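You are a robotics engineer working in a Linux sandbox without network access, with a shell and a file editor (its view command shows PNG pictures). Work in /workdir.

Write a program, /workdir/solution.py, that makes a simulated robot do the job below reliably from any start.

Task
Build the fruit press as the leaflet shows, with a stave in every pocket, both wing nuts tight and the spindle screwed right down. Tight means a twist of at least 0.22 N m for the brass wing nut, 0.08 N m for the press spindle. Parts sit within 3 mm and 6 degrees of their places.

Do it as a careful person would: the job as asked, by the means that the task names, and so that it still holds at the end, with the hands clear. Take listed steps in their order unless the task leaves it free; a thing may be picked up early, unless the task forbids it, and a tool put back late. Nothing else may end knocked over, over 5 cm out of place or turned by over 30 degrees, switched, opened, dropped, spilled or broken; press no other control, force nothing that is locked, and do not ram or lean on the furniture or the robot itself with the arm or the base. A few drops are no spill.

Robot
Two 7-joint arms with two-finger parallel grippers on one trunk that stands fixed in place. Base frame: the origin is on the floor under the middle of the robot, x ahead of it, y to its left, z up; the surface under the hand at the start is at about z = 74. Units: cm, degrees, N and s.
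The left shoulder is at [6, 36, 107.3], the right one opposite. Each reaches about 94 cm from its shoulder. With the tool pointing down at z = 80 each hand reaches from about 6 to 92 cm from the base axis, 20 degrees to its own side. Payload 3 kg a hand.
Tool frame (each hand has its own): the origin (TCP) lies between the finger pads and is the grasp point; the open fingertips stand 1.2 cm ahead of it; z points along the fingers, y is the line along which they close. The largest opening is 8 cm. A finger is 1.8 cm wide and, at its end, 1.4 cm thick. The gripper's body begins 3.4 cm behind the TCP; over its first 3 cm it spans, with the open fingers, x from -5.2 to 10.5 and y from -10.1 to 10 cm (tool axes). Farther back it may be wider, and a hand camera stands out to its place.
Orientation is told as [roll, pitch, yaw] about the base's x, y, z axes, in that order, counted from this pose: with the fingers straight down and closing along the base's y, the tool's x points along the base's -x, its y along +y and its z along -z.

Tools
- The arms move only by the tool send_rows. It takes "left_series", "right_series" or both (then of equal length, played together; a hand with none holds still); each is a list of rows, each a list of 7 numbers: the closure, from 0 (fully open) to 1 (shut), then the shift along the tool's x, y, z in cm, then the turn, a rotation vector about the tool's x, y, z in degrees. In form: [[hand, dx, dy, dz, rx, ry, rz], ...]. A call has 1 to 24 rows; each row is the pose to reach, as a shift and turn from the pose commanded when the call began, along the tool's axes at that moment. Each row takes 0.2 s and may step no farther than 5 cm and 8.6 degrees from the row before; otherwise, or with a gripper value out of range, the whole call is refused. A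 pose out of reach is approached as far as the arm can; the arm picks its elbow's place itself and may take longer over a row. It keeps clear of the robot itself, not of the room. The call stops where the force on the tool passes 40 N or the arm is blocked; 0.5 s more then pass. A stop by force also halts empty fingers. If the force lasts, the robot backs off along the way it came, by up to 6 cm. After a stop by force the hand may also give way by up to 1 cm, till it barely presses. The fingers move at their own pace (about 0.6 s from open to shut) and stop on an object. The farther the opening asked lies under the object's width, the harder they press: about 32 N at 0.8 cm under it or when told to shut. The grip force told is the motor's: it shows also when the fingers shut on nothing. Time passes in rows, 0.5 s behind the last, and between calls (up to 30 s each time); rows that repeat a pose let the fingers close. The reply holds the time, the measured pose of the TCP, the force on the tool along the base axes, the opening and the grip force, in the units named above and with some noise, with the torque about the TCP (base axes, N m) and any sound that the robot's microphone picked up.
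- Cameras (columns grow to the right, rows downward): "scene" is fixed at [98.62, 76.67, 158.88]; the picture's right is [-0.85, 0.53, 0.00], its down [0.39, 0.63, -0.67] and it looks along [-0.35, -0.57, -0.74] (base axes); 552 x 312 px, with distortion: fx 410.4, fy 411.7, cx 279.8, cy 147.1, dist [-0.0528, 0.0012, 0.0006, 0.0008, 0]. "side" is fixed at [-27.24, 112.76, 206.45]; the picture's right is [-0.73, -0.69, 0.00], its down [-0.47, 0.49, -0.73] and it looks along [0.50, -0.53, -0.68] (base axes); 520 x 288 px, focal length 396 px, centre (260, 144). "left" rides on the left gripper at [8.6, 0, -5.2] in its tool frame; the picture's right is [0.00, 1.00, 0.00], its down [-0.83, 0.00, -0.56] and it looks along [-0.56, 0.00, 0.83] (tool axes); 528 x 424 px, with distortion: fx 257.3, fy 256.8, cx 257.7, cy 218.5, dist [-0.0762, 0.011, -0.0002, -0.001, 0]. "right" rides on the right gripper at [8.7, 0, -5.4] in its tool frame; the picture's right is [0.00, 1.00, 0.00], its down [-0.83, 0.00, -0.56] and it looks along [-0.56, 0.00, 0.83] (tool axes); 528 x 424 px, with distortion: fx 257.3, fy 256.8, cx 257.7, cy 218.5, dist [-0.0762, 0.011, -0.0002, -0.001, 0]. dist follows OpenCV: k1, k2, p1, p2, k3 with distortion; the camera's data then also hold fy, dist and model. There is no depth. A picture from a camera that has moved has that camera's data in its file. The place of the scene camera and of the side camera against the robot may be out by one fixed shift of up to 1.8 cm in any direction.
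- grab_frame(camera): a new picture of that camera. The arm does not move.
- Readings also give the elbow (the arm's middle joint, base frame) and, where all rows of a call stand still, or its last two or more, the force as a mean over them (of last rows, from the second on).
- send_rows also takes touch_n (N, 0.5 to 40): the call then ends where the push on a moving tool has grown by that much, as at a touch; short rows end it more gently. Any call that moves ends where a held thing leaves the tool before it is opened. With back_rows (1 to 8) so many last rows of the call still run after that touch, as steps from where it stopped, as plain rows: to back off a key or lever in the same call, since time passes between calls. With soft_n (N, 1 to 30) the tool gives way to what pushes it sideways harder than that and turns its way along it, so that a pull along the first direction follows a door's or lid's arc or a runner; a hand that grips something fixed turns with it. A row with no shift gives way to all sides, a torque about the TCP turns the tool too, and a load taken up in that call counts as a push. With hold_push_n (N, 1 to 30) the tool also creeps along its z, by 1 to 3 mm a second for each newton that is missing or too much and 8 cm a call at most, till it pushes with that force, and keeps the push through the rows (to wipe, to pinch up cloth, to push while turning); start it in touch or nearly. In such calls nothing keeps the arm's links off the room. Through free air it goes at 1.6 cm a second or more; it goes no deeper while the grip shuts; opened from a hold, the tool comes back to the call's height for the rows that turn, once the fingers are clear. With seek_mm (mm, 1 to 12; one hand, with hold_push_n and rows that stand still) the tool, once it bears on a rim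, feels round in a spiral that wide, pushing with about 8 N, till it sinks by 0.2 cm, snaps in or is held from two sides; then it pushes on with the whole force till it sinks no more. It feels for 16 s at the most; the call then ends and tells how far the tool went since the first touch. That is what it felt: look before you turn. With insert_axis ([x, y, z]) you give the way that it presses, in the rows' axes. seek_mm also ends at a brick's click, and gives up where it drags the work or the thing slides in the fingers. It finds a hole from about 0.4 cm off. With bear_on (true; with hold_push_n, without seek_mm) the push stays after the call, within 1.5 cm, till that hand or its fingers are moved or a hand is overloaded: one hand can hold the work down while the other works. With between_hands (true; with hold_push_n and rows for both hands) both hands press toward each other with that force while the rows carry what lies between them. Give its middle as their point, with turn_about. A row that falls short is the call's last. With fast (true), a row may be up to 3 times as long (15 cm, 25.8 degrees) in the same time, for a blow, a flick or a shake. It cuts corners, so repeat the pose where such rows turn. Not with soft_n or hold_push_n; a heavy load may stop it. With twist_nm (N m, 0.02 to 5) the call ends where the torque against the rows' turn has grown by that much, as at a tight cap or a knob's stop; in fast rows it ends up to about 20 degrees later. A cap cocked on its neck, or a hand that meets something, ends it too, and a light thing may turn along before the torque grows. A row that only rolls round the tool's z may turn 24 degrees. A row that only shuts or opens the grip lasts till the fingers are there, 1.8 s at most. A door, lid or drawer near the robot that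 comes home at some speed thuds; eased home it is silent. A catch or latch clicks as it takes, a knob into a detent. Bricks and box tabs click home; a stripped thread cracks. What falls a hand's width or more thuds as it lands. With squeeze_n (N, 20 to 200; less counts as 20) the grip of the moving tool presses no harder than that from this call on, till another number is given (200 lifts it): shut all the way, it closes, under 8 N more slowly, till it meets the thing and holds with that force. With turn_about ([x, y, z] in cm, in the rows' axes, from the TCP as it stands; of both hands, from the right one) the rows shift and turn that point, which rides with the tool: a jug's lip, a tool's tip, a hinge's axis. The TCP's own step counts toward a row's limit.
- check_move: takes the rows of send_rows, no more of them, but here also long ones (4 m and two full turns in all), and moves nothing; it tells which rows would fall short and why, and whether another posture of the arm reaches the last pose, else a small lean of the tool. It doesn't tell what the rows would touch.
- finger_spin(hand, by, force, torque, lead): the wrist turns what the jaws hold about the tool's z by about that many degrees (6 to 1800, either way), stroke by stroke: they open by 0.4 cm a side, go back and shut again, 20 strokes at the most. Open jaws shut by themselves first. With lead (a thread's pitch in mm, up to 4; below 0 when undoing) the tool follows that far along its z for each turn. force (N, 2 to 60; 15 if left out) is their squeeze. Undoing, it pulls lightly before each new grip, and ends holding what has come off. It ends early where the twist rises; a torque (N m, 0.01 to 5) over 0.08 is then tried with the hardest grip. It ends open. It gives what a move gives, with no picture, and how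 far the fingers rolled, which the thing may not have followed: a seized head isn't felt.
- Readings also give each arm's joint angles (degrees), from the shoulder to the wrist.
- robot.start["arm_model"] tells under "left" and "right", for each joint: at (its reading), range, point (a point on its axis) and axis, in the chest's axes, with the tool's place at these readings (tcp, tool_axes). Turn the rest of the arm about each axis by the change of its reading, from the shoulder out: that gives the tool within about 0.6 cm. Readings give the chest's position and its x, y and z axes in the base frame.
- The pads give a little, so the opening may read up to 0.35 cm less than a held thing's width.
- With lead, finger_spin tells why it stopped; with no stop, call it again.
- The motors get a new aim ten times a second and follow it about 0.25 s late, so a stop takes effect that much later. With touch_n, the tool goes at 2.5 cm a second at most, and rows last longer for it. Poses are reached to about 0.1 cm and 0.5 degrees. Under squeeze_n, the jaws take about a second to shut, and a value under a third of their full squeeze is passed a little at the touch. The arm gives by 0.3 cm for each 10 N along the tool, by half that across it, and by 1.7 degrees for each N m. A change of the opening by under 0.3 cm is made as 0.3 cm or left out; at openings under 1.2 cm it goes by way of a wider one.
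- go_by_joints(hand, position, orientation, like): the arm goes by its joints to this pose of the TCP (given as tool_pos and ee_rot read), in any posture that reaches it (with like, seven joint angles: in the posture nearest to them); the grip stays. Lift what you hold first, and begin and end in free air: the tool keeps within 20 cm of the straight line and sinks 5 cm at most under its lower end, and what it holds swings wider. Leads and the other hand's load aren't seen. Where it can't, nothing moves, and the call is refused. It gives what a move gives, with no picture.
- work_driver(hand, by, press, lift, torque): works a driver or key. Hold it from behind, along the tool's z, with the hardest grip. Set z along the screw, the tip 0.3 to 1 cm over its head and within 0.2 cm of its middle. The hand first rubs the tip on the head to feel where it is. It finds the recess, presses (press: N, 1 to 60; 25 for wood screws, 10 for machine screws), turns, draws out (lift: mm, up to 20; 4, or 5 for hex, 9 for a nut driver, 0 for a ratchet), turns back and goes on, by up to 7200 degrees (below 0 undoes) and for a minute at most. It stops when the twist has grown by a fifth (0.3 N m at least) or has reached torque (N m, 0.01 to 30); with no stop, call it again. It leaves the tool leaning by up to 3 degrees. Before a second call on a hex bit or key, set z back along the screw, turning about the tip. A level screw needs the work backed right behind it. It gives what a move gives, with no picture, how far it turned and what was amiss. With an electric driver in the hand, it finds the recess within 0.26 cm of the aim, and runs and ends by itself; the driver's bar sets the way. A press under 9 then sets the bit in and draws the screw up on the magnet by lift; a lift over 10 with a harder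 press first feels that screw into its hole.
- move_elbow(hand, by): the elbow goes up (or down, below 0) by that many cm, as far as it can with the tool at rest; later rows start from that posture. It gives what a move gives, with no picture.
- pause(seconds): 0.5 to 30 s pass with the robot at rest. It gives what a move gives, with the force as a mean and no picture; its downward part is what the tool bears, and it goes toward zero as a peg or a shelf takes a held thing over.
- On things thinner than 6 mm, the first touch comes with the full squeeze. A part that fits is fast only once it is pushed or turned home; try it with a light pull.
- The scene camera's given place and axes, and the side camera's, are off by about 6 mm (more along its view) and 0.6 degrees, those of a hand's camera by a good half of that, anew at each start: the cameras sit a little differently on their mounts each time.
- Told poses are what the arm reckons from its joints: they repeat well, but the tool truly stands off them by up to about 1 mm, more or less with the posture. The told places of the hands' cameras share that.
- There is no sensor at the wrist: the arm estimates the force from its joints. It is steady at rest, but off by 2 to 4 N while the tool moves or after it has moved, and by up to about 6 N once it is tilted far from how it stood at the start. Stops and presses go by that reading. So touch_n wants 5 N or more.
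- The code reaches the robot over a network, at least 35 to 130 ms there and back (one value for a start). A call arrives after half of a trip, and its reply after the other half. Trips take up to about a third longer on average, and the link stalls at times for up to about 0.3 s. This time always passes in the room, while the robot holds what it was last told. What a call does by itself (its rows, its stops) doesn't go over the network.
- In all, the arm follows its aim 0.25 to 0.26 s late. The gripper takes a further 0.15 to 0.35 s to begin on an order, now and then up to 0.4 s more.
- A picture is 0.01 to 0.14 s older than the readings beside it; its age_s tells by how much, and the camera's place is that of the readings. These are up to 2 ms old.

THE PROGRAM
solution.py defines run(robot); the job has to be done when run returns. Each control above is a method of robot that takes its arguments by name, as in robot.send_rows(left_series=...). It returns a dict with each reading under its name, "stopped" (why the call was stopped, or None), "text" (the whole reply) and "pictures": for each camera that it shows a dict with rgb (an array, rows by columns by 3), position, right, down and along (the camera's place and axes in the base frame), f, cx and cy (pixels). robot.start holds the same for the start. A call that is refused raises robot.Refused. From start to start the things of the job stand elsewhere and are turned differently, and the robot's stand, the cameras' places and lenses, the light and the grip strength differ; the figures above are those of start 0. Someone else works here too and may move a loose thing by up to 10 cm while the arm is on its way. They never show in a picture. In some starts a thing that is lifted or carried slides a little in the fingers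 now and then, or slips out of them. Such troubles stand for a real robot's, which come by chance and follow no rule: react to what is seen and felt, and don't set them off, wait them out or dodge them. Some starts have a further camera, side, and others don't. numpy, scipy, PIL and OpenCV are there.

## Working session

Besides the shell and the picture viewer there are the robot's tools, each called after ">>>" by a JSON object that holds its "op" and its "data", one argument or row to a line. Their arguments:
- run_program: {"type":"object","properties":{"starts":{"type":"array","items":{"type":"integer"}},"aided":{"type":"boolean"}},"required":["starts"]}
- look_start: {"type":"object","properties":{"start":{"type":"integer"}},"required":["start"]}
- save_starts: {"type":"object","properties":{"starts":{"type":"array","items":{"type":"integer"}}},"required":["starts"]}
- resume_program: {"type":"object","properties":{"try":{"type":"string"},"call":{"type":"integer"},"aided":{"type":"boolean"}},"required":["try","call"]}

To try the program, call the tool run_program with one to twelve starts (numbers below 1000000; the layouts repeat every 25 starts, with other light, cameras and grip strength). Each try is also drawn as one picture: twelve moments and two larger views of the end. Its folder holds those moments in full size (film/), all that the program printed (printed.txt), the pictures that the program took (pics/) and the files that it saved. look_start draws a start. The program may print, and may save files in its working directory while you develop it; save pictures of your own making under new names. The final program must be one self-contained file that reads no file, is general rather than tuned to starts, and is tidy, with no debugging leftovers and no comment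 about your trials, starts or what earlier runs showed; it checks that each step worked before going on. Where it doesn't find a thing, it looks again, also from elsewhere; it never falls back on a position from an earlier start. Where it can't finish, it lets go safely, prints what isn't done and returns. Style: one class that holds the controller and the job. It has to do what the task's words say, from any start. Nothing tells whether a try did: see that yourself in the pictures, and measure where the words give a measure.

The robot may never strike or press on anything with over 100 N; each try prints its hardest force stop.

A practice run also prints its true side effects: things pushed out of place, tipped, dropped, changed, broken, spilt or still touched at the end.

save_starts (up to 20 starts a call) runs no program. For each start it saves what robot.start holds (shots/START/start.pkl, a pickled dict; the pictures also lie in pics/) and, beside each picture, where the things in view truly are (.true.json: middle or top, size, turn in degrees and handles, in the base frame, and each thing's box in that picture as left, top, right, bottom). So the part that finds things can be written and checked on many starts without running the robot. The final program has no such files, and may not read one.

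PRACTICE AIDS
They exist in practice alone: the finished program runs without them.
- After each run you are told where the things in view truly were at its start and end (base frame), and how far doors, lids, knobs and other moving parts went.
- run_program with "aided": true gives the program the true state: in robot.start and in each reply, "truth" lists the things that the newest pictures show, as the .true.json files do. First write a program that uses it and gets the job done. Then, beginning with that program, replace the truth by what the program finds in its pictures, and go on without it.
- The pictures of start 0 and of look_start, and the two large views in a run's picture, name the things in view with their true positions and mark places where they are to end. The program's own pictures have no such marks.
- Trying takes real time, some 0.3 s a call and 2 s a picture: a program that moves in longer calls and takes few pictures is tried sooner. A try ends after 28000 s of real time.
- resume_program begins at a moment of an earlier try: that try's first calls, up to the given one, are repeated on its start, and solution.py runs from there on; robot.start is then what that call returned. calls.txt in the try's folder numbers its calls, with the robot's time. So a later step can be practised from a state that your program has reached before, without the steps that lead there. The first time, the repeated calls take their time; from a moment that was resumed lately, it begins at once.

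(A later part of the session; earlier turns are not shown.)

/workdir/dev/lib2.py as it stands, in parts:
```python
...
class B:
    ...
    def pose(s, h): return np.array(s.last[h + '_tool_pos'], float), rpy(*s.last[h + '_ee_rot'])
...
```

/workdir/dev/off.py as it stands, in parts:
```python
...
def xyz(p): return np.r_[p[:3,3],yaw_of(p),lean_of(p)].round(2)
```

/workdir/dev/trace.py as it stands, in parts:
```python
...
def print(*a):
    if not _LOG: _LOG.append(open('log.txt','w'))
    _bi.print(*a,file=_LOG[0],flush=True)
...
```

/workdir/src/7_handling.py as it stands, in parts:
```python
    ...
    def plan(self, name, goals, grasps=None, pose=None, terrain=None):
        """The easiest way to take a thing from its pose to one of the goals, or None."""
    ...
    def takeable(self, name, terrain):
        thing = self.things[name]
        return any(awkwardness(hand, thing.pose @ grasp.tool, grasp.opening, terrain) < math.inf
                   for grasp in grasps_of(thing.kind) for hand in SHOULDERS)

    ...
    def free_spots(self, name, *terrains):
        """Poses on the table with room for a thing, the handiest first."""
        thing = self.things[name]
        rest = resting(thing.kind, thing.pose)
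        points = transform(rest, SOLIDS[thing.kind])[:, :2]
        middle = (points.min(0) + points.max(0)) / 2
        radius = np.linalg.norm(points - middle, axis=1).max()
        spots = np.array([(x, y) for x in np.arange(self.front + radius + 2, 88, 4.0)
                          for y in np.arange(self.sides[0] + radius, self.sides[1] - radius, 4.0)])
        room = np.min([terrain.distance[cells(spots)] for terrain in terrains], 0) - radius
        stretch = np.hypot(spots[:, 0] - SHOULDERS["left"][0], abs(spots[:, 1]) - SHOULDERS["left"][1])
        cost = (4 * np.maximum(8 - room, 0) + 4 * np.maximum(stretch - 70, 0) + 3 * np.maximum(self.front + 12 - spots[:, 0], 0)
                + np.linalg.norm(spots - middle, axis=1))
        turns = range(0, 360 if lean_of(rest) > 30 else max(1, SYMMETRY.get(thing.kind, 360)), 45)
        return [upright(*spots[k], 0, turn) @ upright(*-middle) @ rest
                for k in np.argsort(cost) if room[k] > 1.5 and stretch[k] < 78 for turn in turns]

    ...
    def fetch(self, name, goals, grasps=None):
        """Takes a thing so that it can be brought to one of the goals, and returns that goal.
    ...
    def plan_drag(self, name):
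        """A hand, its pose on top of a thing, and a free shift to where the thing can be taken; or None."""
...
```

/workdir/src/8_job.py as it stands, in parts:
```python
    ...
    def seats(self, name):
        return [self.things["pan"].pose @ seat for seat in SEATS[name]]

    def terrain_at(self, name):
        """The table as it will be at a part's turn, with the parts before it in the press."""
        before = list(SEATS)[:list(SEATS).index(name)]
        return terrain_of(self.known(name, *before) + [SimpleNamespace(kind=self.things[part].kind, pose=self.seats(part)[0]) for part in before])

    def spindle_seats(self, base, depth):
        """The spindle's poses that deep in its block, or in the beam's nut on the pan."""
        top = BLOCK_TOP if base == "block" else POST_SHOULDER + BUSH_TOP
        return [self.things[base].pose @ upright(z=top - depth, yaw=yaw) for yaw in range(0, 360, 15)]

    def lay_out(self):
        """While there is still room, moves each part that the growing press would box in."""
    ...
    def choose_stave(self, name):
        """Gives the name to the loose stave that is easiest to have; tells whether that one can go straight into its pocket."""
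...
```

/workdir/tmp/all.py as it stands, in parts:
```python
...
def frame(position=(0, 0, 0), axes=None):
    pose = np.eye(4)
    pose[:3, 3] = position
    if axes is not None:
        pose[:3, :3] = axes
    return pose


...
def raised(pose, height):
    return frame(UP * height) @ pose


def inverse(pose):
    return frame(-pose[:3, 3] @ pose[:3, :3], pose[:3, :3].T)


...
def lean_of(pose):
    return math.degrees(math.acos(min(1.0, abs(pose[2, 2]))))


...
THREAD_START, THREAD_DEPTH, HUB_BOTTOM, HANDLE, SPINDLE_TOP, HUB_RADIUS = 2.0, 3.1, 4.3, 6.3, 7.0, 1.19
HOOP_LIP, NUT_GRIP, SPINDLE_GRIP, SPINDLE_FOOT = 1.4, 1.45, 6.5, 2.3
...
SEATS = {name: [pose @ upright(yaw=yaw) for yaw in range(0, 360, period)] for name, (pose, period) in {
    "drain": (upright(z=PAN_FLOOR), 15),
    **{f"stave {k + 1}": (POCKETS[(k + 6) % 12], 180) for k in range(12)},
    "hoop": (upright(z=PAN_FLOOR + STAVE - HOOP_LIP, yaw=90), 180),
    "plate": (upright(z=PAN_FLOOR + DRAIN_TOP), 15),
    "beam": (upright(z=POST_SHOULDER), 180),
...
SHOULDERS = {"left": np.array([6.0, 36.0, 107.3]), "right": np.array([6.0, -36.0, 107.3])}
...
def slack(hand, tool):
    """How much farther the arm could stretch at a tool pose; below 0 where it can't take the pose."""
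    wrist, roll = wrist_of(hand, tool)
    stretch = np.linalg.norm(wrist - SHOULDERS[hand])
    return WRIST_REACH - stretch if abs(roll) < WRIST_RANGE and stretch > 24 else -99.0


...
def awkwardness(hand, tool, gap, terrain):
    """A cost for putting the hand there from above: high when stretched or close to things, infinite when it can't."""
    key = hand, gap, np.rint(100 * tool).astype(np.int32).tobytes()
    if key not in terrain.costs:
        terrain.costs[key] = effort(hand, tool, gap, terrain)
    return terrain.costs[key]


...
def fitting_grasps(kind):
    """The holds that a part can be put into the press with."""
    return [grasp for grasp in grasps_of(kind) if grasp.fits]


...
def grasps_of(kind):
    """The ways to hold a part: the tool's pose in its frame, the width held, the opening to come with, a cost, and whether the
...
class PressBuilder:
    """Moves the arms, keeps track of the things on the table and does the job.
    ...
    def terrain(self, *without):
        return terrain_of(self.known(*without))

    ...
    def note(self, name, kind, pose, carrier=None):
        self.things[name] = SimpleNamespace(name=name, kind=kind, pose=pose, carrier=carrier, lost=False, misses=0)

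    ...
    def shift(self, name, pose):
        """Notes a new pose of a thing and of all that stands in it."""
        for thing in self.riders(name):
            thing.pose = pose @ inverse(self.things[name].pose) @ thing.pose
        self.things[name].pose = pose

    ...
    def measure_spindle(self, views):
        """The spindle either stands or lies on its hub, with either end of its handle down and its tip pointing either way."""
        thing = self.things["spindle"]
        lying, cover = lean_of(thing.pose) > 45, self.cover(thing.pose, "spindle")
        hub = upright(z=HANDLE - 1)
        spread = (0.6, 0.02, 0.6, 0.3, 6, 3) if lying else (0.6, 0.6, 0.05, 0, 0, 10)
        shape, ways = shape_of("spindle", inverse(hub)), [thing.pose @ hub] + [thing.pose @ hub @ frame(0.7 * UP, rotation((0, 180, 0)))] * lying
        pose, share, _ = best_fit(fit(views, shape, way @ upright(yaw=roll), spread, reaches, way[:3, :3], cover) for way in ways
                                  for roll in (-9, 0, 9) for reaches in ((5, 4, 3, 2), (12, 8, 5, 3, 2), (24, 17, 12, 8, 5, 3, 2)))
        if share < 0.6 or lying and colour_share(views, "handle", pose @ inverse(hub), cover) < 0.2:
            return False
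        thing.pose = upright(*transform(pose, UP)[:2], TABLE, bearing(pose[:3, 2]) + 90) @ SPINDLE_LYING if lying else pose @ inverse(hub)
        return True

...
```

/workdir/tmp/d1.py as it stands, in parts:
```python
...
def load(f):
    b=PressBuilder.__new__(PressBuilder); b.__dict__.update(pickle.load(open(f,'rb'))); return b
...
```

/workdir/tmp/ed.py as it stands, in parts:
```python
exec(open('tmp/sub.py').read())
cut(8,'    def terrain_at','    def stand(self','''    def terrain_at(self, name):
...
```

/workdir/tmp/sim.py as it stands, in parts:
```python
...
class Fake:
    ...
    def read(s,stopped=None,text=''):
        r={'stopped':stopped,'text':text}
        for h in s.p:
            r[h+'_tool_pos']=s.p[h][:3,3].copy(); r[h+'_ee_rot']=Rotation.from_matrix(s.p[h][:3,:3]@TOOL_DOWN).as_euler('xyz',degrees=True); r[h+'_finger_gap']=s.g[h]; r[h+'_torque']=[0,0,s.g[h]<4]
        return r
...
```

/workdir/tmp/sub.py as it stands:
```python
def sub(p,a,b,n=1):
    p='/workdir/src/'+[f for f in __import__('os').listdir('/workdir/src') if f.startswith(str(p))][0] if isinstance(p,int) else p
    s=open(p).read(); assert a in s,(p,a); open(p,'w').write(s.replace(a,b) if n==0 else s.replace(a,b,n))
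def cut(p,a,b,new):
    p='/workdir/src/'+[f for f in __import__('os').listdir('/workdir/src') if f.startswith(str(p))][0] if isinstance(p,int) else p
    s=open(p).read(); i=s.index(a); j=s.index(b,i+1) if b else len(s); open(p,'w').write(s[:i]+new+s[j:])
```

```bash
cd /workdir && for s in 25 47 60 86 87; do echo "--- $s"; grep  "CASE\|pan step\|force on\|Trouble" runs/055_start$s/log.txt | cut -c1-150 | sed 's/ gap/ g/; s/^ *//; s/ t[0-9.]* / /' ; done | head -90
```

```text
--- 25
pan step 6 c37 l [ 67.75  13.51  78.69 -38.2    0.22] F[1.4, 2.0, -1.0] M[-0.32, 0.09, 0.12] g 3.18
pan step 1 c38 l [ 67.79  13.56  78.72 -38.2    0.14] F[2.31, 3.57, -1.14] M[-0.33, -0.01, 0.11] g 6.03
pan step 4 c39 l [ 67.74  13.56  78.72 -38.2    0.1 ] F[8.2, 2.2, -18.8] M[-0.35, -0.23, 0.11] g 6.03
pan step 15 c40 l [ 57.46  13.24  78.83 -82.4    0.14] F[8.0, 0.0, -21.5] M[0.08, -0.13, 0.0] g 5.85
pan step 4 c41 l [ 57.46  13.24  78.83 -82.4    0.14] F[-3.0, 5.4, 1.4] M[0.07, 0.01, 0.05] g 5.85
pan step 1 c42 l [ 57.51  13.14  78.72 -82.9    0.22] F[0.49, 1.78, -1.08] M[0.02, 0.06, 0.0] g 3.15
CASE from [67.53 13.18 74.    7.22  0.  ] goal [ 57.53  13.18  74.   -37.78   0.  ] got [ 57.38  13.04  74.   -29.52   0.  ]
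--- 47
pan step 7 c37 l [ 64.54  17.66  78.67 -39.7    0.14] F[0.0, -1.0, -0.4] M[0.09, 0.06, 0.08] g 3.19
pan step 1 c38 l [ 64.76  17.88  78.71 -39.5    0.1 ] F[3.21, 1.68, 0.01] M[0.19, 0.03, 0.25] g 6.02
pan step 4 c39 l [ 64.49  17.88  78.71 -39.7    0.22] F[5.8, -0.8, -19.5] M[0.21, -0.12, 0.2] g 6.02
pan step 20 c40 l [ 59.17  15.3   78.91 -99.1    0.36] F[2.6, 5.6, -15.9] M[-0.01, -1.26, 0.45] g 5.85
pan step 4 c41 l [ 59.1   15.29  78.86 -99.6    0.5 ] F[-5.0, 7.1, 6.0] M[-0.33, 1.03, -0.12] g 5.85
pan step 1 c42 l [ 59.25  15.06  78.57 -99.7    0.22] F[-0.87, 1.07, 0.49] M[-0.01, 0.12, 0.05] g 3.22
CASE from [  65.22   17.05   74.   -174.65    0.  ] goal [  59.22   15.05   74.   -234.65    0.  ] got [  58.86   14.92   74.   -220.18    0.  ]
pan step 6 c58 l [ 58.75  15.47  78.68 -85.3    0.1 ] F[0.7, -1.6, -0.9] M[0.13, 0.01, 0.14] g 3.19
pan step 1 c59 l [ 59.01  15.53  78.76 -85.2    0.41] F[6.84, -0.55, -1.34] M[-0.08, 0.0, 0.11] g 6.02
pan step 4 c60 l [ 58.66  15.65  78.74 -85.1    0.41] F[6.7, -1.6, -22.2] M[-0.02, -0.47, 0.08] g 6.02
pan step 5 c61 l [ 58.73  15.22  78.79 -99.3    0.14] F[-5.0, 3.8, -19.2] M[-0.16, -0.77, 0.3] g 5.94
pan step 4 c62 l [ 58.74  15.18  78.77 -99.6    0.32] F[-9.0, 8.6, 1.5] M[-0.15, -0.14, 0.2] g 5.94
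pan step 1 c63 l [  58.91   14.97   78.65 -100.      0.2 ] F[-2.42, 1.62, -0.04] M[-0.03, -0.1, 0.1] g 3.14
CASE from [  58.86   14.92   74.   -220.18    0.  ] goal [  58.86   14.92   74.   -235.18    0.  ] got [  58.43   14.67   74.   -232.11    0.  ]
--- 60
pan step 7 c42 l [ 75.36   1.76  78.49 -91.2    0.1 ] F[-0.1, -2.4, 1.5] M[0.3, 0.03, 0.29] g 5.0
pan step 1 c43 l [ 75.4    1.64  78.51 -91.5    0.14] F[3.06, -3.91, 0.99] M[0.12, -0.21, -0.04] g 3.06
pan step 4 c44 l [ 75.21   1.8   78.58 -92.     0.1 ] F[6.0, -6.3, -12.3] M[0.63, -0.22, -0.31] g 3.06
pan step 7 c45 l [ 70.54   1.54  79.13 -89.8    0.5 ] F[9.4, 2.3, -5.9] M[0.46, -0.12, 0.12] g 3.06
pan step 4 c46 l [ 70.51   1.53  79.13 -89.9    0.3 ] F[0.6, 7.7, 11.1] M[0.44, 0.24, 0.14] g 3.04
pan step 1 c47 l [ 70.51   1.54  79.14 -89.9    0.3 ] F[-0.69, -2.1, 1.12] M[0.37, -0.03, 0.03] g 5.04
CASE from [81.14  0.96 74.   74.75  0.  ] goal [76.14  0.98 74.   74.75  0.  ] got [76.01  1.41 74.   75.02  0.  ]
pan step 7 c64 l [ 76.13   1.77  78.63 -59.8    0.  ] F[-2.6, -0.9, 1.1] M[0.13, -0.28, 0.33] g 3.25
pan step 1 c65 l [ 76.24   1.79  78.66 -59.7    0.14] F[1.41, -3.5, 0.41] M[0.31, -0.4, 0.32] g 5.95
pan step 4 c66 l [ 76.15   1.85  78.65 -59.7    0.1 ] F[6.6, -4.1, -13.9] M[0.22, -0.33, 0.26] g 5.97
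pan step 15 c67 l [ 66.03   3.67  78.71 -14.8    0.36] F[5.8, -0.8, -17.0] M[0.68, -0.33, 0.52] g 6.0
pan step 4 c68 l [ 66.03   3.67  78.71 -14.8    0.36] F[-1.9, 4.7, 2.4] M[0.37, 0.21, 0.34] g 6.0
pan step 1 c69 l [ 66.03   3.43  78.62 -15.     0.22] F[-0.69, 1.62, 2.04] M[0.36, -0.15, 0.16] g 3.19
CASE from [76.01  1.41 74.   75.02  0.  ] goal [  66.01    3.41   74.   -239.98    0.  ] got [  65.85    3.49   74.   -240.79    0.  ]
--- 86
pan step 6 c37 l [ 79.87  12.08  78.68 -42.8    0.1 ] F[-1.4, -0.1, 0.6] M[-0.1, -0.11, 0.08] g 3.15
pan step 1 c38 l [ 79.89  12.13  78.69 -43.1    0.  ] F[-2.0, 0.35, 0.76] M[-0.07, -0.05, 0.08] g 5.9
pan step 4 c39 l [ 79.78  12.16  78.68 -43.2    0.3 ] F[5.2, -2.4, -15.4] M[-0.02, -0.21, 0.03] g 5.92
pan step 21 c40 l [  67.82    8.91   78.75 -102.9     0.4 ] F[3.6, 3.2, -18.8] M[0.24, -0.57, 0.26] g 5.88
pan step 4 c41 l [  67.78    8.91   78.75 -102.9     0.4 ] F[-3.0, 8.3, 1.3] M[-0.03, 0.02, 0.21] g 5.88
pan step 1 c42 l [  67.83    8.6    78.69 -103.4     0.1 ] F[-1.53, 3.48, 1.37] M[0.0, -0.07, 0.11] g 3.17
CASE from [  79.84   12.52   74.   -178.42    0.  ] goal [  67.84    8.52   74.   -238.42    0.  ] got [  68.15    8.9    74.   -231.58    0.  ]
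--- 87
pan step 6 c66 l [ 70.98  15.6   78.61 -43.2    0.22] F[1.5, 0.2, 2.5] M[0.02, 0.29, 0.01] g 3.24
pan step 1 c67 l [ 71.03  15.58  78.64 -43.3    0.28] F[3.6, -1.02, 0.72] M[-0.13, 0.21, -0.05] g 6.01
pan step 4 c68 l [ 70.94  15.61  78.64 -43.4    0.5 ] F[7.5, -2.2, -17.9] M[-0.11, 0.01, -0.08] g 6.01
pan step 14 c69 l [ 64.52   7.85  78.57 -13.6    0.6 ] F[1.1, 7.6, -12.6] M[1.19, -0.43, 0.16] g 5.98
pan step 4 c70 l [ 64.53   7.76  78.55 -13.7    0.5 ] F[-4.5, 10.8, 5.6] M[0.08, 0.31, -0.17] g 5.98
pan step 1 c71 l [ 64.68   7.3   78.62 -13.7    0.41] F[0.22, 2.39, 3.63] M[0.0, 0.19, -0.01] g 3.17
CASE from [ 71.02  15.53  74.   -87.92   0.  ] goal [ 64.72   7.31  74.   -58.77   0.  ] got [ 64.42   7.73  74.   -60.91   0.  ]
```

```bash
cd /workdir && cat > tmp/dry.py <<'E'
# dry run of the planning from the state after prepare_pan
exec(open('/workdir/dev/off.py').read())
def dry(f):
    b=PressBuilder.__new__(PressBuilder); b.__dict__.update(pickle.load(open(f,'rb'))); log=[]
    for t in b.things.values(): t.misses=0
    def take(name,plan):
        b.things[name].carrier=None; b.load=SimpleNamespace(name=name,hand=plan.hand,hold=inverse(plan.grasp.tool),grasp=plan.grasp)
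    def set_down(goal):
        n=b.load.name; log.append(f'move {n} {b.things[n].pose[:2,3].round()}->{goal[:2,3].round()}'); b.things[n].pose=goal; b.load=None
    def drag(name):
        p=b.plan_drag(name); log.append(f'DRAG {name} {None if p is None else p[2].round()}')
        if p is None: raise RuntimeError('boxed')
        b.shift(name,frame(p[2])@b.things[name].pose)
    def stand(name,base,goals,depth,full):
        g=b.fetch(name,goals); b.load=None; b.note(name,b.things[name].kind,raised(g,depth-full),base); log.append('stand '+base)
    b.take,b.set_down,b.drag_clear,b.stand=take,set_down,drag,stand
    try:
        b.lay_out(); log.append('|')
        for name in SEATS:
            th=b.things[name]
            if th.kind=='stave': b.choose_stave(name); th=b.things[name]
            if name=='spindle' and lean_of(th.pose)>45: stand(name,'pan',b.spindle_seats('pan',SPINDLE_FOOT),SPINDLE_FOOT,THREAD_DEPTH)
            g=b.fetch(name,b.seats(name),fitting_grasps(th.kind)); b.load=None; b.note(name,th.kind,g,'pan')
    except RuntimeError as e: log.append('FAIL '+str(e))
    return log
for f in sys.argv[1:]:
    t=time.time(); l=dry(f); print(f.split('/')[1],f'{time.time()-t:.0f}s','; '.join(l),flush=True)
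E
(ls runs/0{48,49,53}_start*/state_prepare_pan.pkl | head -18 | xargs python3 tmp/dry.py > tmp/dry1.txt 2>&1 &) ; ls runs/0{48,49,53}_start*/state_prepare_pan.pkl | tail -18 | xargs timeout 560 python3 tmp/dry.py; cat tmp/dry1.txt
```

```text
049_start77 2s |; move spindle [ 53. -10.]->[ 59. -35.]; stand pan
049_start78 2s |; move spindle [ 49. -27.]->[ 54. -43.]; stand pan
049_start79 2s |; move spindle [54. -8.]->[ 68. -21.]; stand pan
049_start80 2s |; move spindle [47. -9.]->[ 57. -12.]; stand pan
049_start81 7s |; move drain [93. 23.]->[ 59. -11.]; move plate [89. 49.]->[72. 57.]
049_start82 2s |; move spindle [ 47. -11.]->[ 61. -27.]; stand pan
053_start80 2s |; move spindle [47. -9.]->[ 57. -12.]; stand pan
053_start83 3s move spindle [64. -8.]->[ 67. -48.]; |; DRAG beam [-7.  0.  0.]; stand pan
053_start84 2s |; move spindle [ 53. -27.]->[ 61. -45.]; stand pan
053_start85 4s |; move plate [89. 50.]->[68. 63.]; move spindle [ 62. -24.]->[ 73. -37.]; stand pan
053_start86 5s |; move drain [92. 35.]->[72. 59.]; move plate [92. 61.]->[77. 60.]; move spindle [67. -6.]->[ 73. -33.]; stand pan
053_start87 4s |; move plate [90. 50.]->[68. 67.]; stand pan
053_start88 8s |; move drain [86. -6.]->[ 62. -64.]; move plate [94. 38.]->[79. 20.]; move spindle [ 54. -19.]->[ 60. -39.]; stand pan
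053_start89 4s |; move plate [90. 47.]->[71. 58.]; stand pan
053_start90 2s |; move spindle [ 59. -21.]->[ 66. -41.]; stand pan
053_start91 5s |; move drain [86.  4.]->[54. 20.]
053_start92 2s |; move spindle [51. -3.]->[ 66. -32.]; stand pan
053_start93 4s |; move plate [88. 36.]->[72. 56.]; move spindle [ 52. -29.]->[ 70. -47.]; stand pan
048_start56 8s |; move drain [93. 23.]->[ 59. -12.]; move plate [89. 49.]->[71. 56.]
048_start61 6s |; move drain [92. 35.]->[72. 59.]; move plate [92. 60.]->[76. 59.]; move spindle [67. -6.]->[ 73. -33.]; stand pan
048_start62 5s |; move plate [90. 50.]->[67. 68.]; move spindle [58. -4.]->[ 72. -31.]; stand pan
048_start63 8s |; move drain [86. -6.]->[ 63. -63.]; move plate [94. 38.]->[79. 18.]; move spindle [ 54. -19.]->[ 60. -38.]; stand pan
048_start64 5s |; move plate [90. 47.]->[71. 58.]; move spindle [64. -8.]->[ 66. -37.]; stand pan
048_start65 2s |; move spindle [ 59. -21.]->[ 66. -41.]; stand pan
048_start66 8s |; move drain [86.  4.]->[54. 20.]; move plate [85. 28.]->[74. 52.]
048_start67 2s |; move spindle [51. -4.]->[ 70. -29.]; stand pan
048_start68 4s |; move plate [88. 36.]->[72. 56.]; move spindle [ 52. -29.]->[ 70. -47.]; stand pan
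048_start69 2s |; move spindle [ 67. -10.]->[ 65. -38.]; stand pan
048_start70 6s |; move drain [90. 15.]->[79. 26.]; move plate [92. 31.]->[80. 30.]; stand pan
048_start71 2s |; DRAG spindle None; FAIL boxed
049_start71 1s |; stand pan
049_start72 2s |; move spindle [64. -3.]->[ 69. -31.]; stand pan
049_start73 2s |; stand pan
```

```bash
cd /workdir && sleep 20; tail -4 tmp/dry1.txt; cat > tmp/d3.py <<'E'
exec(open('/workdir/dev/off.py').read())
b=PressBuilder.__new__(PressBuilder); b.__dict__.update(pickle.load(open('runs/053_start83/state_prepare_pan.pkl','rb')))
for n,t in b.things.items():
    if t.kind!='stave': print(n,xyz(t.pose))
print(b.front,b.sides)
print('beam takeable',b.takeable('beam',b.terrain('beam')), b.takeable('beam',b.terrain_at('beam')), [o for o in b.things if o!='beam' and b.takeable('beam',b.terrain('beam',o))][:5])
E
python3 tmp/d3.py; grep -n "took\|DRAG\|Trouble" runs/053_start83/log.txt | grep -v stave | cut -c1-130
```

```text
049_start73 2s |; stand pan
049_start74 2s |; move spindle [ 62. -10.]->[ 74. -36.]; stand pan
049_start75 2s |; move spindle [54.  0.]->[73. -6.]; stand pan
049_start76 2s |; FAIL the hoop can't be reached
pan [  65.37   10.75   74.   -227.41    0.  ]
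leaflet [96.76  2.   74.   -2.    0.  ]
beam [  91.41  -39.8    74.   -223.93    0.  ]
hoop [ 79.75 -18.79  74.    -0.18   0.  ]
rack [  62.81   36.56   74.   -267.05    0.  ]
plate [80.55 44.45 74.    0.    0.  ]
block [ 62.96 -12.    74.    -0.09   0.  ]
drain [76.17 31.63 74.    0.    0.  ]
first nut [  61.66  -21.11   74.   -183.13    0.  ]
second nut [  65.63  -26.78   74.   -245.41    0.  ]
spindle [  64.2    -7.74   75.19 -163.04   90.  ]
52.75 [np.float64(-57.58417331127931), np.float64(77.3)]
beam takeable False False []
139:  took spindle cost 2.7 at [  64.15   -7.81   75.19 -163.32   90.  ] c152 t260.1 r [  62.85   -3.64   78.54 -253.3     0.14] F
148:  took drain cost 2.1 at [76.19 31.64 74.    0.    0.  ] c168 t291.7 l [  76.2    31.61   79.03 -164.9     0.28] F[-1.1, 0.7, 
376:  took hoop cost 2.4 at [ 79.71 -18.8   74.    -0.03   0.  ] c441 t673.1 r [  72.08  -18.76   78.46 -180.1     0.1 ] F[1.9, -1
400:  took plate cost 1.8 at [80.5 44.4 74.   0.   0. ] c465 t711.8 l [ 80.52  44.45  81.91 -45.2    0.1 ] F[-0.6, 1.2, -2.9] M[-0
421:  DRAG beam at [  91.41  -39.8    74.   -223.93    0.  ] right [  91.41  -39.8    77.9  -195.     35.  ] [-9.66 -2.59  0.  ]
432:  took beam cost 1.4 at [  83.02  -42.55   74.   -224.28    0.  ] c504 t790.7 r [ 83.   -42.56  78.65 -44.2    0.1 ] F[0.9, -1
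456:  took first nut cost 3.2 at [  61.67  -21.17   74.   -182.43    0.  ] c526 t824.8 r [ 63.63 -21.17  79.19  87.4    0.14] F[1.
549:  took second nut cost 2.5 at [  65.59  -26.76   74.   -245.44    0.  ] c637 t1047.2 r [ 65.59 -26.8   79.02  24.8    0.1 ] F[
631:  took spindle cost 2.3 at [  73.76  -32.02   75.19 -163.36   90.  ] c732 t1231.0 r [  72.55  -28.04   78.58 -253.46   40.  ] 
652:Trouble: the spindle is not where it was seen.
676:  took spindle cost 0.0 at [ 65.44  10.64  86.39 -62.01   0.  ] c763 t1280.9 l [ 65.43  10.63  92.89 -62.1    0.32] F[-0.81, 1
```

```bash
cd /workdir && grep -n "took\|DRAG\|Trouble" runs/049_start76/log.txt | grep -v stave | cut -c1-130; cat > tmp/d3.py <<'E'
exec(open('/workdir/dev/off.py').read())
b=PressBuilder.__new__(PressBuilder); b.__dict__.update(pickle.load(open('runs/049_start76/state_prepare_pan.pkl','rb')))
for n,t in b.things.items():
    if t.kind!='stave': print(n,xyz(t.pose))
print(b.front,b.sides)
n='hoop'; T=b.terrain_at(n)
print('takeable',b.takeable(n,b.terrain(n)), b.takeable(n,T), b.plan(n,b.seats(n),fitting_grasps(n),terrain=T))
for h in SHOULDERS:
  for g in grasps_of(n):
    c=awkwardness(h,b.things[n].pose@g.tool,g.opening,T)
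    if c<math.inf: print(h,xyz(g.tool),g.fits,round(c,1),round(slack(h,b.things[n].pose@g.tool),1))
S=b.free_spots(n,T); print(len(S),[xyz(s)[:2] for s in S[::4]][:40])
print(sum(bool(b.plan(n,b.seats(n),fitting_grasps(n),s,T)) for s in S[:800]), sum(bool(b.plan(n,[s],terrain=T)) for s in S[:800]))
E
python3 tmp/d3.py
```

```text
57:Trouble: the fingers missed the spindle.
114:  took spindle cost 0.9 at [  63.99   -0.1    75.19 -220.02   90.  ] c89 t152.3 r [66.82  3.19 78.62 50.1   0.28] F[-1.2, -0.9
193:  took first nut cost 1.6 at [  65.13  -14.64   74.   -201.56    0.  ] c190 t324.3 r [ 65.08 -14.59  79.17  68.4    0.  ] F[1.
216:Trouble: the spindle slipped out of the fingers.
255:  took spindle cost 0.7 at [  71.89  -28.08   75.19 -175.23   90.  ] c223 t376.6 r [  71.58  -23.92   78.63 -265.34   40.  ] F
286:  took drain cost 2.1 at [82.61 38.66 74.    0.    0.  ] c249 t421.5 l [ 82.57  38.64  79.08 -45.     0.32] F[-1.3, -0.9, -2.6
518:  took hoop cost 1.5 at [  86.69  -17.55   74.   -257.4     0.  ] c520 t796.9 r [  81.22  -18.78   78.58 -257.5     0.  ] F[1.
525:  took hoop cost 2.2 at [  74.91  -23.59   74.   -258.05    0.  ] c533 t816.3 r [  73.34  -16.14   78.52 -258.3     0.14] F[-0
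549:  took plate cost 1.9 at [77.56 61.28 74.    0.    0.  ] c557 t857.6 l [ 77.58  61.31  81.92 -30.2    0.32] F[0.6, -0.7, -2.0]
575:  took beam cost 0.9 at [  76.49  -36.33   74.   -187.4     0.  ] c578 t894.0 r [ 76.48 -36.3   78.68  -7.6    0.1 ] F[0.2, -0
599:  took first nut cost 1.5 at [  64.15  -30.26   74.   -157.05    0.  ] c599 t927.0 r [ 64.11 -30.28  78.44  23.1    0.4 ] F[-0
670:  took second nut cost 2.9 at [  57.6   -15.54   74.   -246.59    0.  ] c696 t1119.2 l [  63.56  -15.57   79.1  -156.9     0.3
795:  took spindle cost 1.5 at [  65.35   -6.66   74.56 -174.33    0.  ] c841 t1369.2 l [65.35 -6.7  86.1   5.7   0.2 ] F[-0.6, 0.
pan [ 63.69  11.56  74.   -45.77   0.  ]
leaflet [101.08   6.25  74.     2.     0.  ]
beam [  76.44  -36.41   74.   -187.41    0.  ]
hoop [  86.61  -17.64   74.   -257.79    0.  ]
rack [  62.54   43.91   74.   -264.15    0.  ]
plate [77.59 61.29 74.    0.    0.  ]
block [65.35 -6.92 74.   66.73  0.  ]
drain [82.58 38.58 74.    0.    0.  ]
first nut [  65.13  -14.63   74.   -201.78    0.  ]
second nut [  57.6   -15.44   74.   -246.61    0.  ]
spindle [  71.78  -27.99   75.19 -175.22   90.  ]
52.5 [np.float64(-52.07409267198733), np.float64(82.05)]
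takeable True True None
right [  3.97   3.97   1.64 -45.     0.  ] False 0.9 0.4
right [  2.81   4.87   1.64 -30.     0.  ] False 0.7 1.3
right [   1.45    5.43    1.64 -195.      0.  ] False 1.0 1.9
right [   1.45    5.43    1.64 -195.     15.  ] False 0.7 3.1
right [   1.45    5.43    1.64 -195.     30.  ] False 0.5 3.6
right [  1.45   5.43   1.64 -15.     0.  ] False 0.5 1.9
right [  1.45   5.43   1.64 -15.    15.  ] False 1.0 0.2
right [   0.      5.62    1.64 -180.      0.  ] False 0.9 2.2
right [   0.      5.62    1.64 -180.     15.  ] False 0.9 2.0
right [   0.      5.62    1.64 -180.     30.  ] False 1.0 1.2
right [0.   5.62 1.64 0.   0.  ] False 0.5 2.2
right [ 0.    5.62  1.64  0.   15.  ] False 0.6 1.8
right [ 0.    5.62  1.64  0.   30.  ] False 0.8 1.0
right [  -1.45    5.43    1.64 -165.      0.  ] False 0.8 2.0
right [  -1.45    5.43    1.64 -165.     15.  ] False 1.2 0.4
right [-1.45  5.43  1.64 15.    0.  ] False 0.6 2.0
right [-1.45  5.43  1.64 15.   15.  ] False 0.3 3.0
right [-1.45  5.43  1.64 15.   30.  ] False 0.2 3.4
right [  -2.81    4.87    1.64 -150.      0.  ] False 0.9 1.4
right [-2.81  4.87  1.64 30.    0.  ] False 0.8 1.4
right [-2.81  4.87  1.64 30.   15.  ] False 0.2 3.7
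right [-2.81  4.87  1.64 30.   30.  ] False 0.1 5.2
right [  -3.97    3.97    1.64 -135.      0.  ] False 1.0 0.5
right [-3.97  3.97  1.64 45.    0.  ] False 1.1 0.5
right [-3.97  3.97  1.64 45.   15.  ] False 0.2 3.7
right [-3.97  3.97  1.64 45.   30.  ] False 0.1 6.0
right [-4.87  2.81  1.64 60.   15.  ] False 0.4 3.3
right [-4.87  2.81  1.64 60.   30.  ] False 0.2 6.0
40 [array([78.91, 28.34]), array([82.91, 28.34]), array([82.91, 24.34]), array([82.91, 32.34]), array([82.91, 36.34]), array([82.91, 40.34]), array([82.91, 44.34]), array([62.91, 72.34]), array([62.91, 68.34]), array([66.91, 72.34])]
40 0
```

```bash
cd /workdir && sed -n 628,680p runs/053_start83/log.txt | cut -c1-150; grep -n -B14 "Trouble: the spindle is not" runs/053_start86/log.txt | cut -c1-150
```

```text
     v97 fit share 0.34 moved [-0.19  0.42 -0.01] [  6.49 -20.42  -6.33] 
    lower left -0.01 err [-0. -0.] [-0.02  0.07 -0.11] c729 t1227.1 r [  72.55  -28.     75.62 -253.46   40.  ] F[1.8, 0.6, 0.8] M[-0.05, 0.14, 0.07] 
    grip 2.34
  took spindle cost 2.3 at [  73.76  -32.02   75.19 -163.36   90.  ] c732 t1231.0 r [  72.55  -28.04   78.58 -253.46   40.  ] F[2.6, 1.1, -1.8] M[-0.0
     v98 fit share 1.00 moved [ 0.05 -0.    0.01] [ 0.03 -0.81  0.57] 
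     v98 fit share 0.96 moved [0.07 0.   0.01] [ 0.03 -1.08  0.77] 
     v98 fit share 1.00 moved [ 0.04 -0.    0.01] [ 0.03 -0.53  0.38] 
     v98 fit share 1.00 moved [ 0.05 -0.01  0.  ] [ 0.35 -0.81  0.22] 
     v98 fit share 1.00 moved [ 0.05 -0.01  0.  ] [ 0.37 -0.81  0.22] 
     v98 fit share 1.00 moved [ 0.05 -0.02  0.5 ] [ 0.45 -0.8   0.21] 
     v98 fit share 0.54 moved [ 0.06  0.06 -0.01] [-1.18 -0.73  0.19] 
     v98 fit share 0.48 moved [ 0.04 -0.58 -0.27] [ 2.97 -1.16  0.39] 
     v98 fit share 0.32 moved [ 0.03 -0.46 -0.21] [ 4.78 -1.75  0.51] 
    hold [ 2.93 -0.11  3.03] [-38.67  39.67 -84.55]
    lower left -0.01 err [ 0.03 -0.03] [ 0.05 -0.14 -0.26] c741 t1245.4 r [65.37 10.27 91.19 88.12 50.11] F[2.5, -4.7, 0.2] M[0.47, 0.29, 0.21] gap 2.
     v99 fit share 0.46 moved [-0.07 -0.08  0.05] [0.   0.   0.72] 
     v99 fit share 0.46 moved [-0.05 -0.08  0.04] [0. 0. 2.] 
     v99 fit share 0.46 moved [-0.07 -0.08  0.05] [0.   0.   0.63] 
     v99 fit share 0.46 moved [-0.03 -0.08 -0.  ] [ 0.    0.   -1.02] 
     v99 fit share 0.46 moved [-0.06 -0.08  0.04] [ 0.    0.   -1.17] 
     v99 fit share 0.47 moved [-0.06 -0.08  0.04] [ 0.    0.   -1.17] 
     v99 fit share 0.44 moved [-0.03 -0.09 -0.  ] [ 0.    0.   -3.11] 
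     v99 fit share 0.46 moved [-0.01 -0.09 -0.03] [ 0.    0.   -3.17] 
     v99 fit share 0.49 moved [-0.05 -0.09  0.03] [0.   0.   7.75] 
Trouble: the spindle is not where it was seen.
     v101 fit share 0.61 moved [ 0.03 -0.12 -0.19] [ 0.    0.   -6.31] 
    shown_at spindle 0.61 colour 0.38
     v101 fit share 0.47 moved [ 0.05 -0.1  -0.15] [0.   0.   4.24] 
    shown_at spindle 0.47 colour 0.39
     v101 fit share 0.58 moved [ 0.02 -0.05 -0.11] [ 0.    0.   -0.92] 
    shown_at spindle 0.58 colour 0.38
     v101 fit share 0.52 moved [ 0.07 -0.11 -0.16] [ 0.   0.  -2.7] 
    shown_at spindle 0.52 colour 0.38
     v101 fit share 0.57 moved [ 0.05 -0.09 -0.14] [0.  0.  3.4] 
    shown_at spindle 0.57 colour 0.39
     v101 fit share 0.90 moved [-0.02 -0.05 -0.03] [ 0.    0.   14.04] 
    shown_at spindle 0.90 colour 0.39
     v102 fit share 0.64 moved [0.05 0.02 0.04] [0.   0.   3.38] 
     v102 fit share 0.94 moved [ 0.06 -0.05 -0.07] [0.   0.   9.07] 
     v102 fit share 0.94 moved [ 0.06 -0.05 -0.07] [0.   0.   9.07] 
     v102 fit share 0.94 moved [ 0.06 -0.05 -0.07] [0.   0.   0.07] 
     v102 fit share 0.94 moved [ 0.06 -0.05 -0.07] [0.   0.   0.07] 
     v102 fit share 0.94 moved [ 0.06 -0.05 -0.07] [0.   0.   0.07] 
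     v102 fit share 0.67 moved [0.01 0.01 0.05] [ 0.    0.   -3.44] 
     v102 fit share 0.94 moved [ 0.06 -0.05 -0.07] [ 0.    0.   -8.93] 
     v102 fit share 0.35 moved [-0.27 -0.22 -0.05] [ 0.   0.  -1.2] 
    lower left -0.03 err [-0.02 -0.02] [ 0.23 -0.22 -0.09] c761 t1278.8 l [ 65.42  10.62  92.86 -62.1    0.32] F[-0.6, 1.1, -2.2] M[-0.22, 0.07, 0.1] 
    grip 2.38
  took spindle cost 0.0 at [ 65.44  10.64  86.39 -62.01   0.  ] c763 t1280.9 l [ 65.43  10.63  92.89 -62.1    0.32] F[-0.81, 1.16, -1.84] M[-0.23, 0.0
    roll 116 -> -110 c765 t1283.9 l [  65.39   10.66   92.84 -178.      0.32] F[-1.8, -0.4, 1.0] M[-0.59, -0.17, -0.03] gap 2.34
    roll -180 -> 70 c770 t1291.3 l [65.39 10.74 95.25  2.4   0.14] F[-0.2, 0.3, -1.5] M[-0.04, -0.06, 0.13] gap 4.44
    grip 2.34
      !! 773 send_rows ['stopped in row 9 (left hand): the torque grew by the amount asked; the commanded pose is now the measured one']
740-     v103 fit share 0.83 moved [-0.1  -0.8   0.36] [11.27 -2.53 -0.21] 
741-     v103 fit share 0.52 moved [ 0.22  1.02 -0.2 ] [ 1.9  -2.69 -0.72] 
742-     v103 fit share 0.44 moved [0.1  0.15 0.11] [-0.69  0.02 -0.  ] 
743-    hold [3.01 0.08 3.06] [-39.61  38.79 -83.07]
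744-    lower left 0.01 err [ 0.07 -0.02] [ 0.17 -0.03  0.11] c821 t1335.5 l [ 68.36   8.4   91.28 -99.84  50.11] F[0.1, 2.8, 1.1] M[-0.01, -0.14, -0.
745-     v104 fit share 0.45 moved [-0.05 -0.04  0.04] [ 0.    0.   -0.16] 
746-     v104 fit share 0.46 moved [-0.02 -0.06  0.  ] [0.   0.   2.62] 
747-     v104 fit share 0.50 moved [-0.05 -0.04  0.04] [ 0.    0.   11.42] 
748-     v104 fit share 0.53 moved [-0.04 -0.05  0.03] [0.   0.   1.05] 
749-     v104 fit share 0.47 moved [-0.06 -0.04  0.05] [0.   0.   2.28] 
750-     v104 fit share 0.47 moved [-0.07 -0.04  0.07] [0.   0.   8.58] 
751-     v104 fit share 0.49 moved [-0.08 -0.04  0.09] [ 0.    0.   -0.34] 
752-     v104 fit share 0.47 moved [-0.08 -0.04  0.09] [ 0.   0.  -0.4] 
753-     v104 fit share 0.50 moved [-0.1  -0.03  0.11] [0.   0.   6.98] 
754:Trouble: the spindle is not where it was seen.
```

```bash
cd /workdir && python3 - <<'E'
exec(open('tmp/sub.py').read())
sub(7,"room[k] > 1.5 and stretch[k] < 78 for","room[k] > 1.5 and stretch[k] < 77 + radius for")
sub(6,'''                                  for roll in (-9, 0, 9) for reaches in''','''                                  for roll in ((-9, 0, 9) if lying else range(-28, 29, 14))
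                                  for reaches in''')
E
for s in 86 87 90 91 92; do echo "--- $s"; grep  "took\|Trouble\|=====\|twist\|left the tool" runs/053_start$s/log.txt | sed -n '/first nut/,$p' | grep -v "stave\|twist 0.0" | cut -c1-125 | sed 's/^ *//' | tail -22; done
```

```text
--- 86
twist -0.01 drop -0.02 spring 0.00
twist -0.00 drop -0.01 spring 0.00
twist 0.28 drop 0.20 spring 0.35
twist 0.41 drop 0.34 spring 0.47
twist 0.45 drop 0.31 spring 0.59
twist 0.58 drop 0.52 spring 0.65
===== fasten ('second nut',) c 651 t 1030.8 v 93
took second nut cost 1.6 at [ 67.83 -18.72  74.    79.66   0.  ] c661 t1044.8 r [ 69.84 -18.73  78.47  79.7    0.32] F[1.0,
twist -0.01 drop -0.02 spring 0.00
twist -0.01 drop -0.02 spring 0.00
twist -0.01 drop -0.02 spring 0.00
twist 0.27 drop 0.25 spring 0.29
twist 0.51 drop 0.43 spring 0.59
===== fasten ('spindle',) c 774 t 1244.0 v 95
!! 790 send_rows ['stopped in row 11 (right hand): the held thing left the tool; the commanded pose is now the measured
Trouble: the spindle slipped out of the fingers.
took spindle cost 3.0 at [ 65.26 -11.5   75.19 -47.17  90.  ] c815 t1323.1 l [  62.17  -14.3    78.63 -136.9    39.9 ] F[-0
Trouble: the spindle is not where it was seen.
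took spindle cost 0.1 at [  68.24    7.88   86.39 -128.58    0.  ] c841 t1366.1 l [  68.25    7.91   92.88 -128.8     0.32]
twist 0.22 drop 0.15 spring 0.29
twist 0.29 drop 0.29 spring 0.29
===== withdraw () c 924 t 1516.3 v 107
--- 87
===== fasten ('first nut',) c 636 t 975.0 v 112
took first nut cost 1.5 at [  62.11  -19.19   74.   -182.29    0.  ] c646 t989.2 r [ 64.09 -19.21  79.1   87.6    0.  ] F[-
twist 0.12 drop 0.12 spring 0.12
twist -0.01 drop -0.01 spring 0.00
twist -0.21 drop -0.12 spring -0.29
twist -0.01 drop -0.02 spring 0.00
twist 0.24 drop 0.18 spring 0.29
twist 0.61 drop 0.57 spring 0.65
===== fasten ('second nut',) c 782 t 1241.1 v 117
took second nut cost 3.0 at [ 59.22 -24.3   74.    87.36   0.  ] c792 t1255.7 r [ 63.22 -24.34  78.43  87.5    0.1 ] F[-1.1
twist 0.32 drop 0.34 spring 0.29
twist 0.36 drop 0.43 spring 0.29
twist 0.58 drop 0.57 spring 0.59
===== fasten ('spindle',) c 869 t 1413.2 v 119
!! 884 send_rows ['stopped in row 4 (right hand): the held thing left the tool; the commanded pose is now the measured 
Trouble: the spindle slipped out of the fingers.
took spindle cost 2.3 at [  61.27  -46.44   75.19 -228.31   90.  ] c907 t1480.0 r [ 64.41 -43.64  78.61  41.67  40.1 ] F[-2
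took spindle cost 0.0 at [65.41  8.58 86.42 72.78  0.  ] c937 t1532.3 l [  65.46    8.6    92.98 -107.3     0.1 ] F[2.01, -
twist -0.01 drop -0.03 spring 0.00
twist -0.00 drop -0.01 spring 0.00
twist 0.32 drop 0.35 spring 0.29
===== withdraw () c 1031 t 1698.8 v 129
--- 90
===== fasten ('first nut',) c 458 t 688.8 v 81
took first nut cost 2.5 at [ 68.94 -28.56  74.    86.71   0.  ] c467 t702.8 r [ 68.88 -28.51  78.45  86.8    0.32] F[-0.6, 
!! 479 send_rows ['stopped in row 4 (right hand): the held thing left the tool; the commanded pose is now the measured 
Trouble: the first nut slipped out of the fingers.
took first nut cost 1.5 at [  54.74   13.8    89.3  -196.06    0.  ] c494 t751.1 l [  54.73   13.83   91.39 -106.3     0.22
twist 0.46 drop 0.34 spring 0.59
===== fasten ('second nut',) c 557 t 873.9 v 86
took second nut cost 1.4 at [ 53.21 -38.76  74.    71.67   0.  ] c570 t897.8 r [ 59.14 -38.73  78.43  71.8    0.36] F[-1.3,
!! 582 send_rows ['stopped in row 3 (right hand): the held thing left the tool; the commanded pose is now the measured 
Trouble: the second nut slipped out of the fingers.
took second nut cost 1.5 at [  72.27    0.73   89.34 -216.91    0.  ] c599 t953.3 r [72.24  0.72 91.45 52.9   0.3 ] F[-1.36
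twist 0.35 drop 0.40 spring 0.29
twist 0.53 drop 0.47 spring 0.59
===== fasten ('spindle',) c 666 t 1081.6 v 91
took spindle cost 2.5 at [  58.62  -21.26   75.19 -144.49   90.  ] c681 t1112.7 r [ 58.76 -29.73  81.25  35.5    0.4 ] F[0.
took spindle cost 1.9 at [  66.24  -40.86   75.19 -144.84   90.  ] c694 t1134.8 r [  63.86  -37.41   78.66 -234.83   40.  ]
took spindle cost 0.1 at [  63.83    7.72   86.44 -173.63    0.  ] c713 t1169.3 l [63.74  7.27 92.98  6.3   0.14] F[0.35, -
twist 0.26 drop 0.22 spring 0.29
===== withdraw () c 793 t 1315.4 v 96
--- 91
===== fasten ('first nut',) c 441 t 680.7 v 78
Trouble: the first nut is not where it was seen.
took first nut cost 1.5 at [  68.39  -27.79   74.   -245.91    0.  ] c463 t713.0 r [ 68.38 -27.86  79.06  23.9    0.36] F[-
twist 0.16 drop 0.03 spring 0.29
twist 0.27 drop 0.24 spring 0.29
twist 0.16 drop 0.02 spring 0.29
twist 0.24 drop 0.18 spring 0.29
twist 0.54 drop 0.43 spring 0.65
===== fasten ('second nut',) c 560 t 886.3 v 84
!! 569 send_rows ['stopped in row 4 (right hand): the held thing left the tool; the commanded pose is now the measured 
Trouble: the second nut slipped out of the fingers.
took second nut cost 1.6 at [  56.4   -40.53   74.   -230.23    0.  ] c591 t933.8 r [  58.39  -40.52   78.43 -230.2     0.1
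twist 0.41 drop 0.46 spring 0.35
twist 0.62 drop 0.60 spring 0.65
===== fasten ('spindle',) c 664 t 1081.4 v 90
took spindle cost 1.4 at [  52.06  -26.98   73.96 -254.04    0.  ] c675 t1099.9 r [  58.03  -32.99   83.39 -253.8     0.28]
twist 0.33 drop 0.37 spring 0.29
===== withdraw () c 757 t 1255.2 v 92
--- 92
twist 0.30 drop 0.31 spring 0.29
twist 0.48 drop 0.49 spring 0.47
===== fasten ('second nut',) c 583 t 960.5 v 87
took second nut cost 3.1 at [ 53.46 -19.04  74.    14.59   0.  ] c594 t979.0 r [  59.48  -19.01   79.08 -255.2     0.14] F[
twist -0.01 drop -0.01 spring 0.00
twist 0.17 drop -0.01 spring 0.35
twist -0.01 drop -0.01 spring 0.00
twist -0.00 drop -0.01 spring 0.00
twist -0.00 drop -0.01 spring 0.00
twist 0.28 drop 0.26 spring 0.29
twist 0.40 drop 0.50 spring 0.29
twist 0.59 drop 0.54 spring 0.65
===== fasten ('spindle',) c 714 t 1199.2 v 89
took spindle cost 2.7 at [  50.87   -3.59   75.19 -244.36   90.  ] c728 t1228.5 r [54.87 -1.68 78.67 25.7   0.22] F[-0.1, -
!! 729 send_rows ['stopped in row 7 (right hand): the held thing left the tool; the commanded pose is now the measured 
Trouble: the spindle slipped out of the fingers.
took spindle cost 4.6 at [ 69.61  -2.08  75.19 -77.75  90.  ] c754 t1277.2 r [  63.98   -6.08   78.62 -257.8     0.36] F[-1
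took spindle cost 2.0 at [  76.08  -27.38   75.19 -169.29   90.  ] c767 t1303.4 r [  75.28  -23.28   78.61 -259.27   40.  ]
took spindle cost 0.1 at [  66.15    8.82   86.39 -177.42    0.  ] c787 t1340.8 l [66.15  8.8  92.91  2.6   0.1 ] F[0.9, -0
twist 0.23 drop 0.22 spring 0.24
twist 0.41 drop 0.41 spring 0.41
===== withdraw () c 869 t 1498.2 v 99
```

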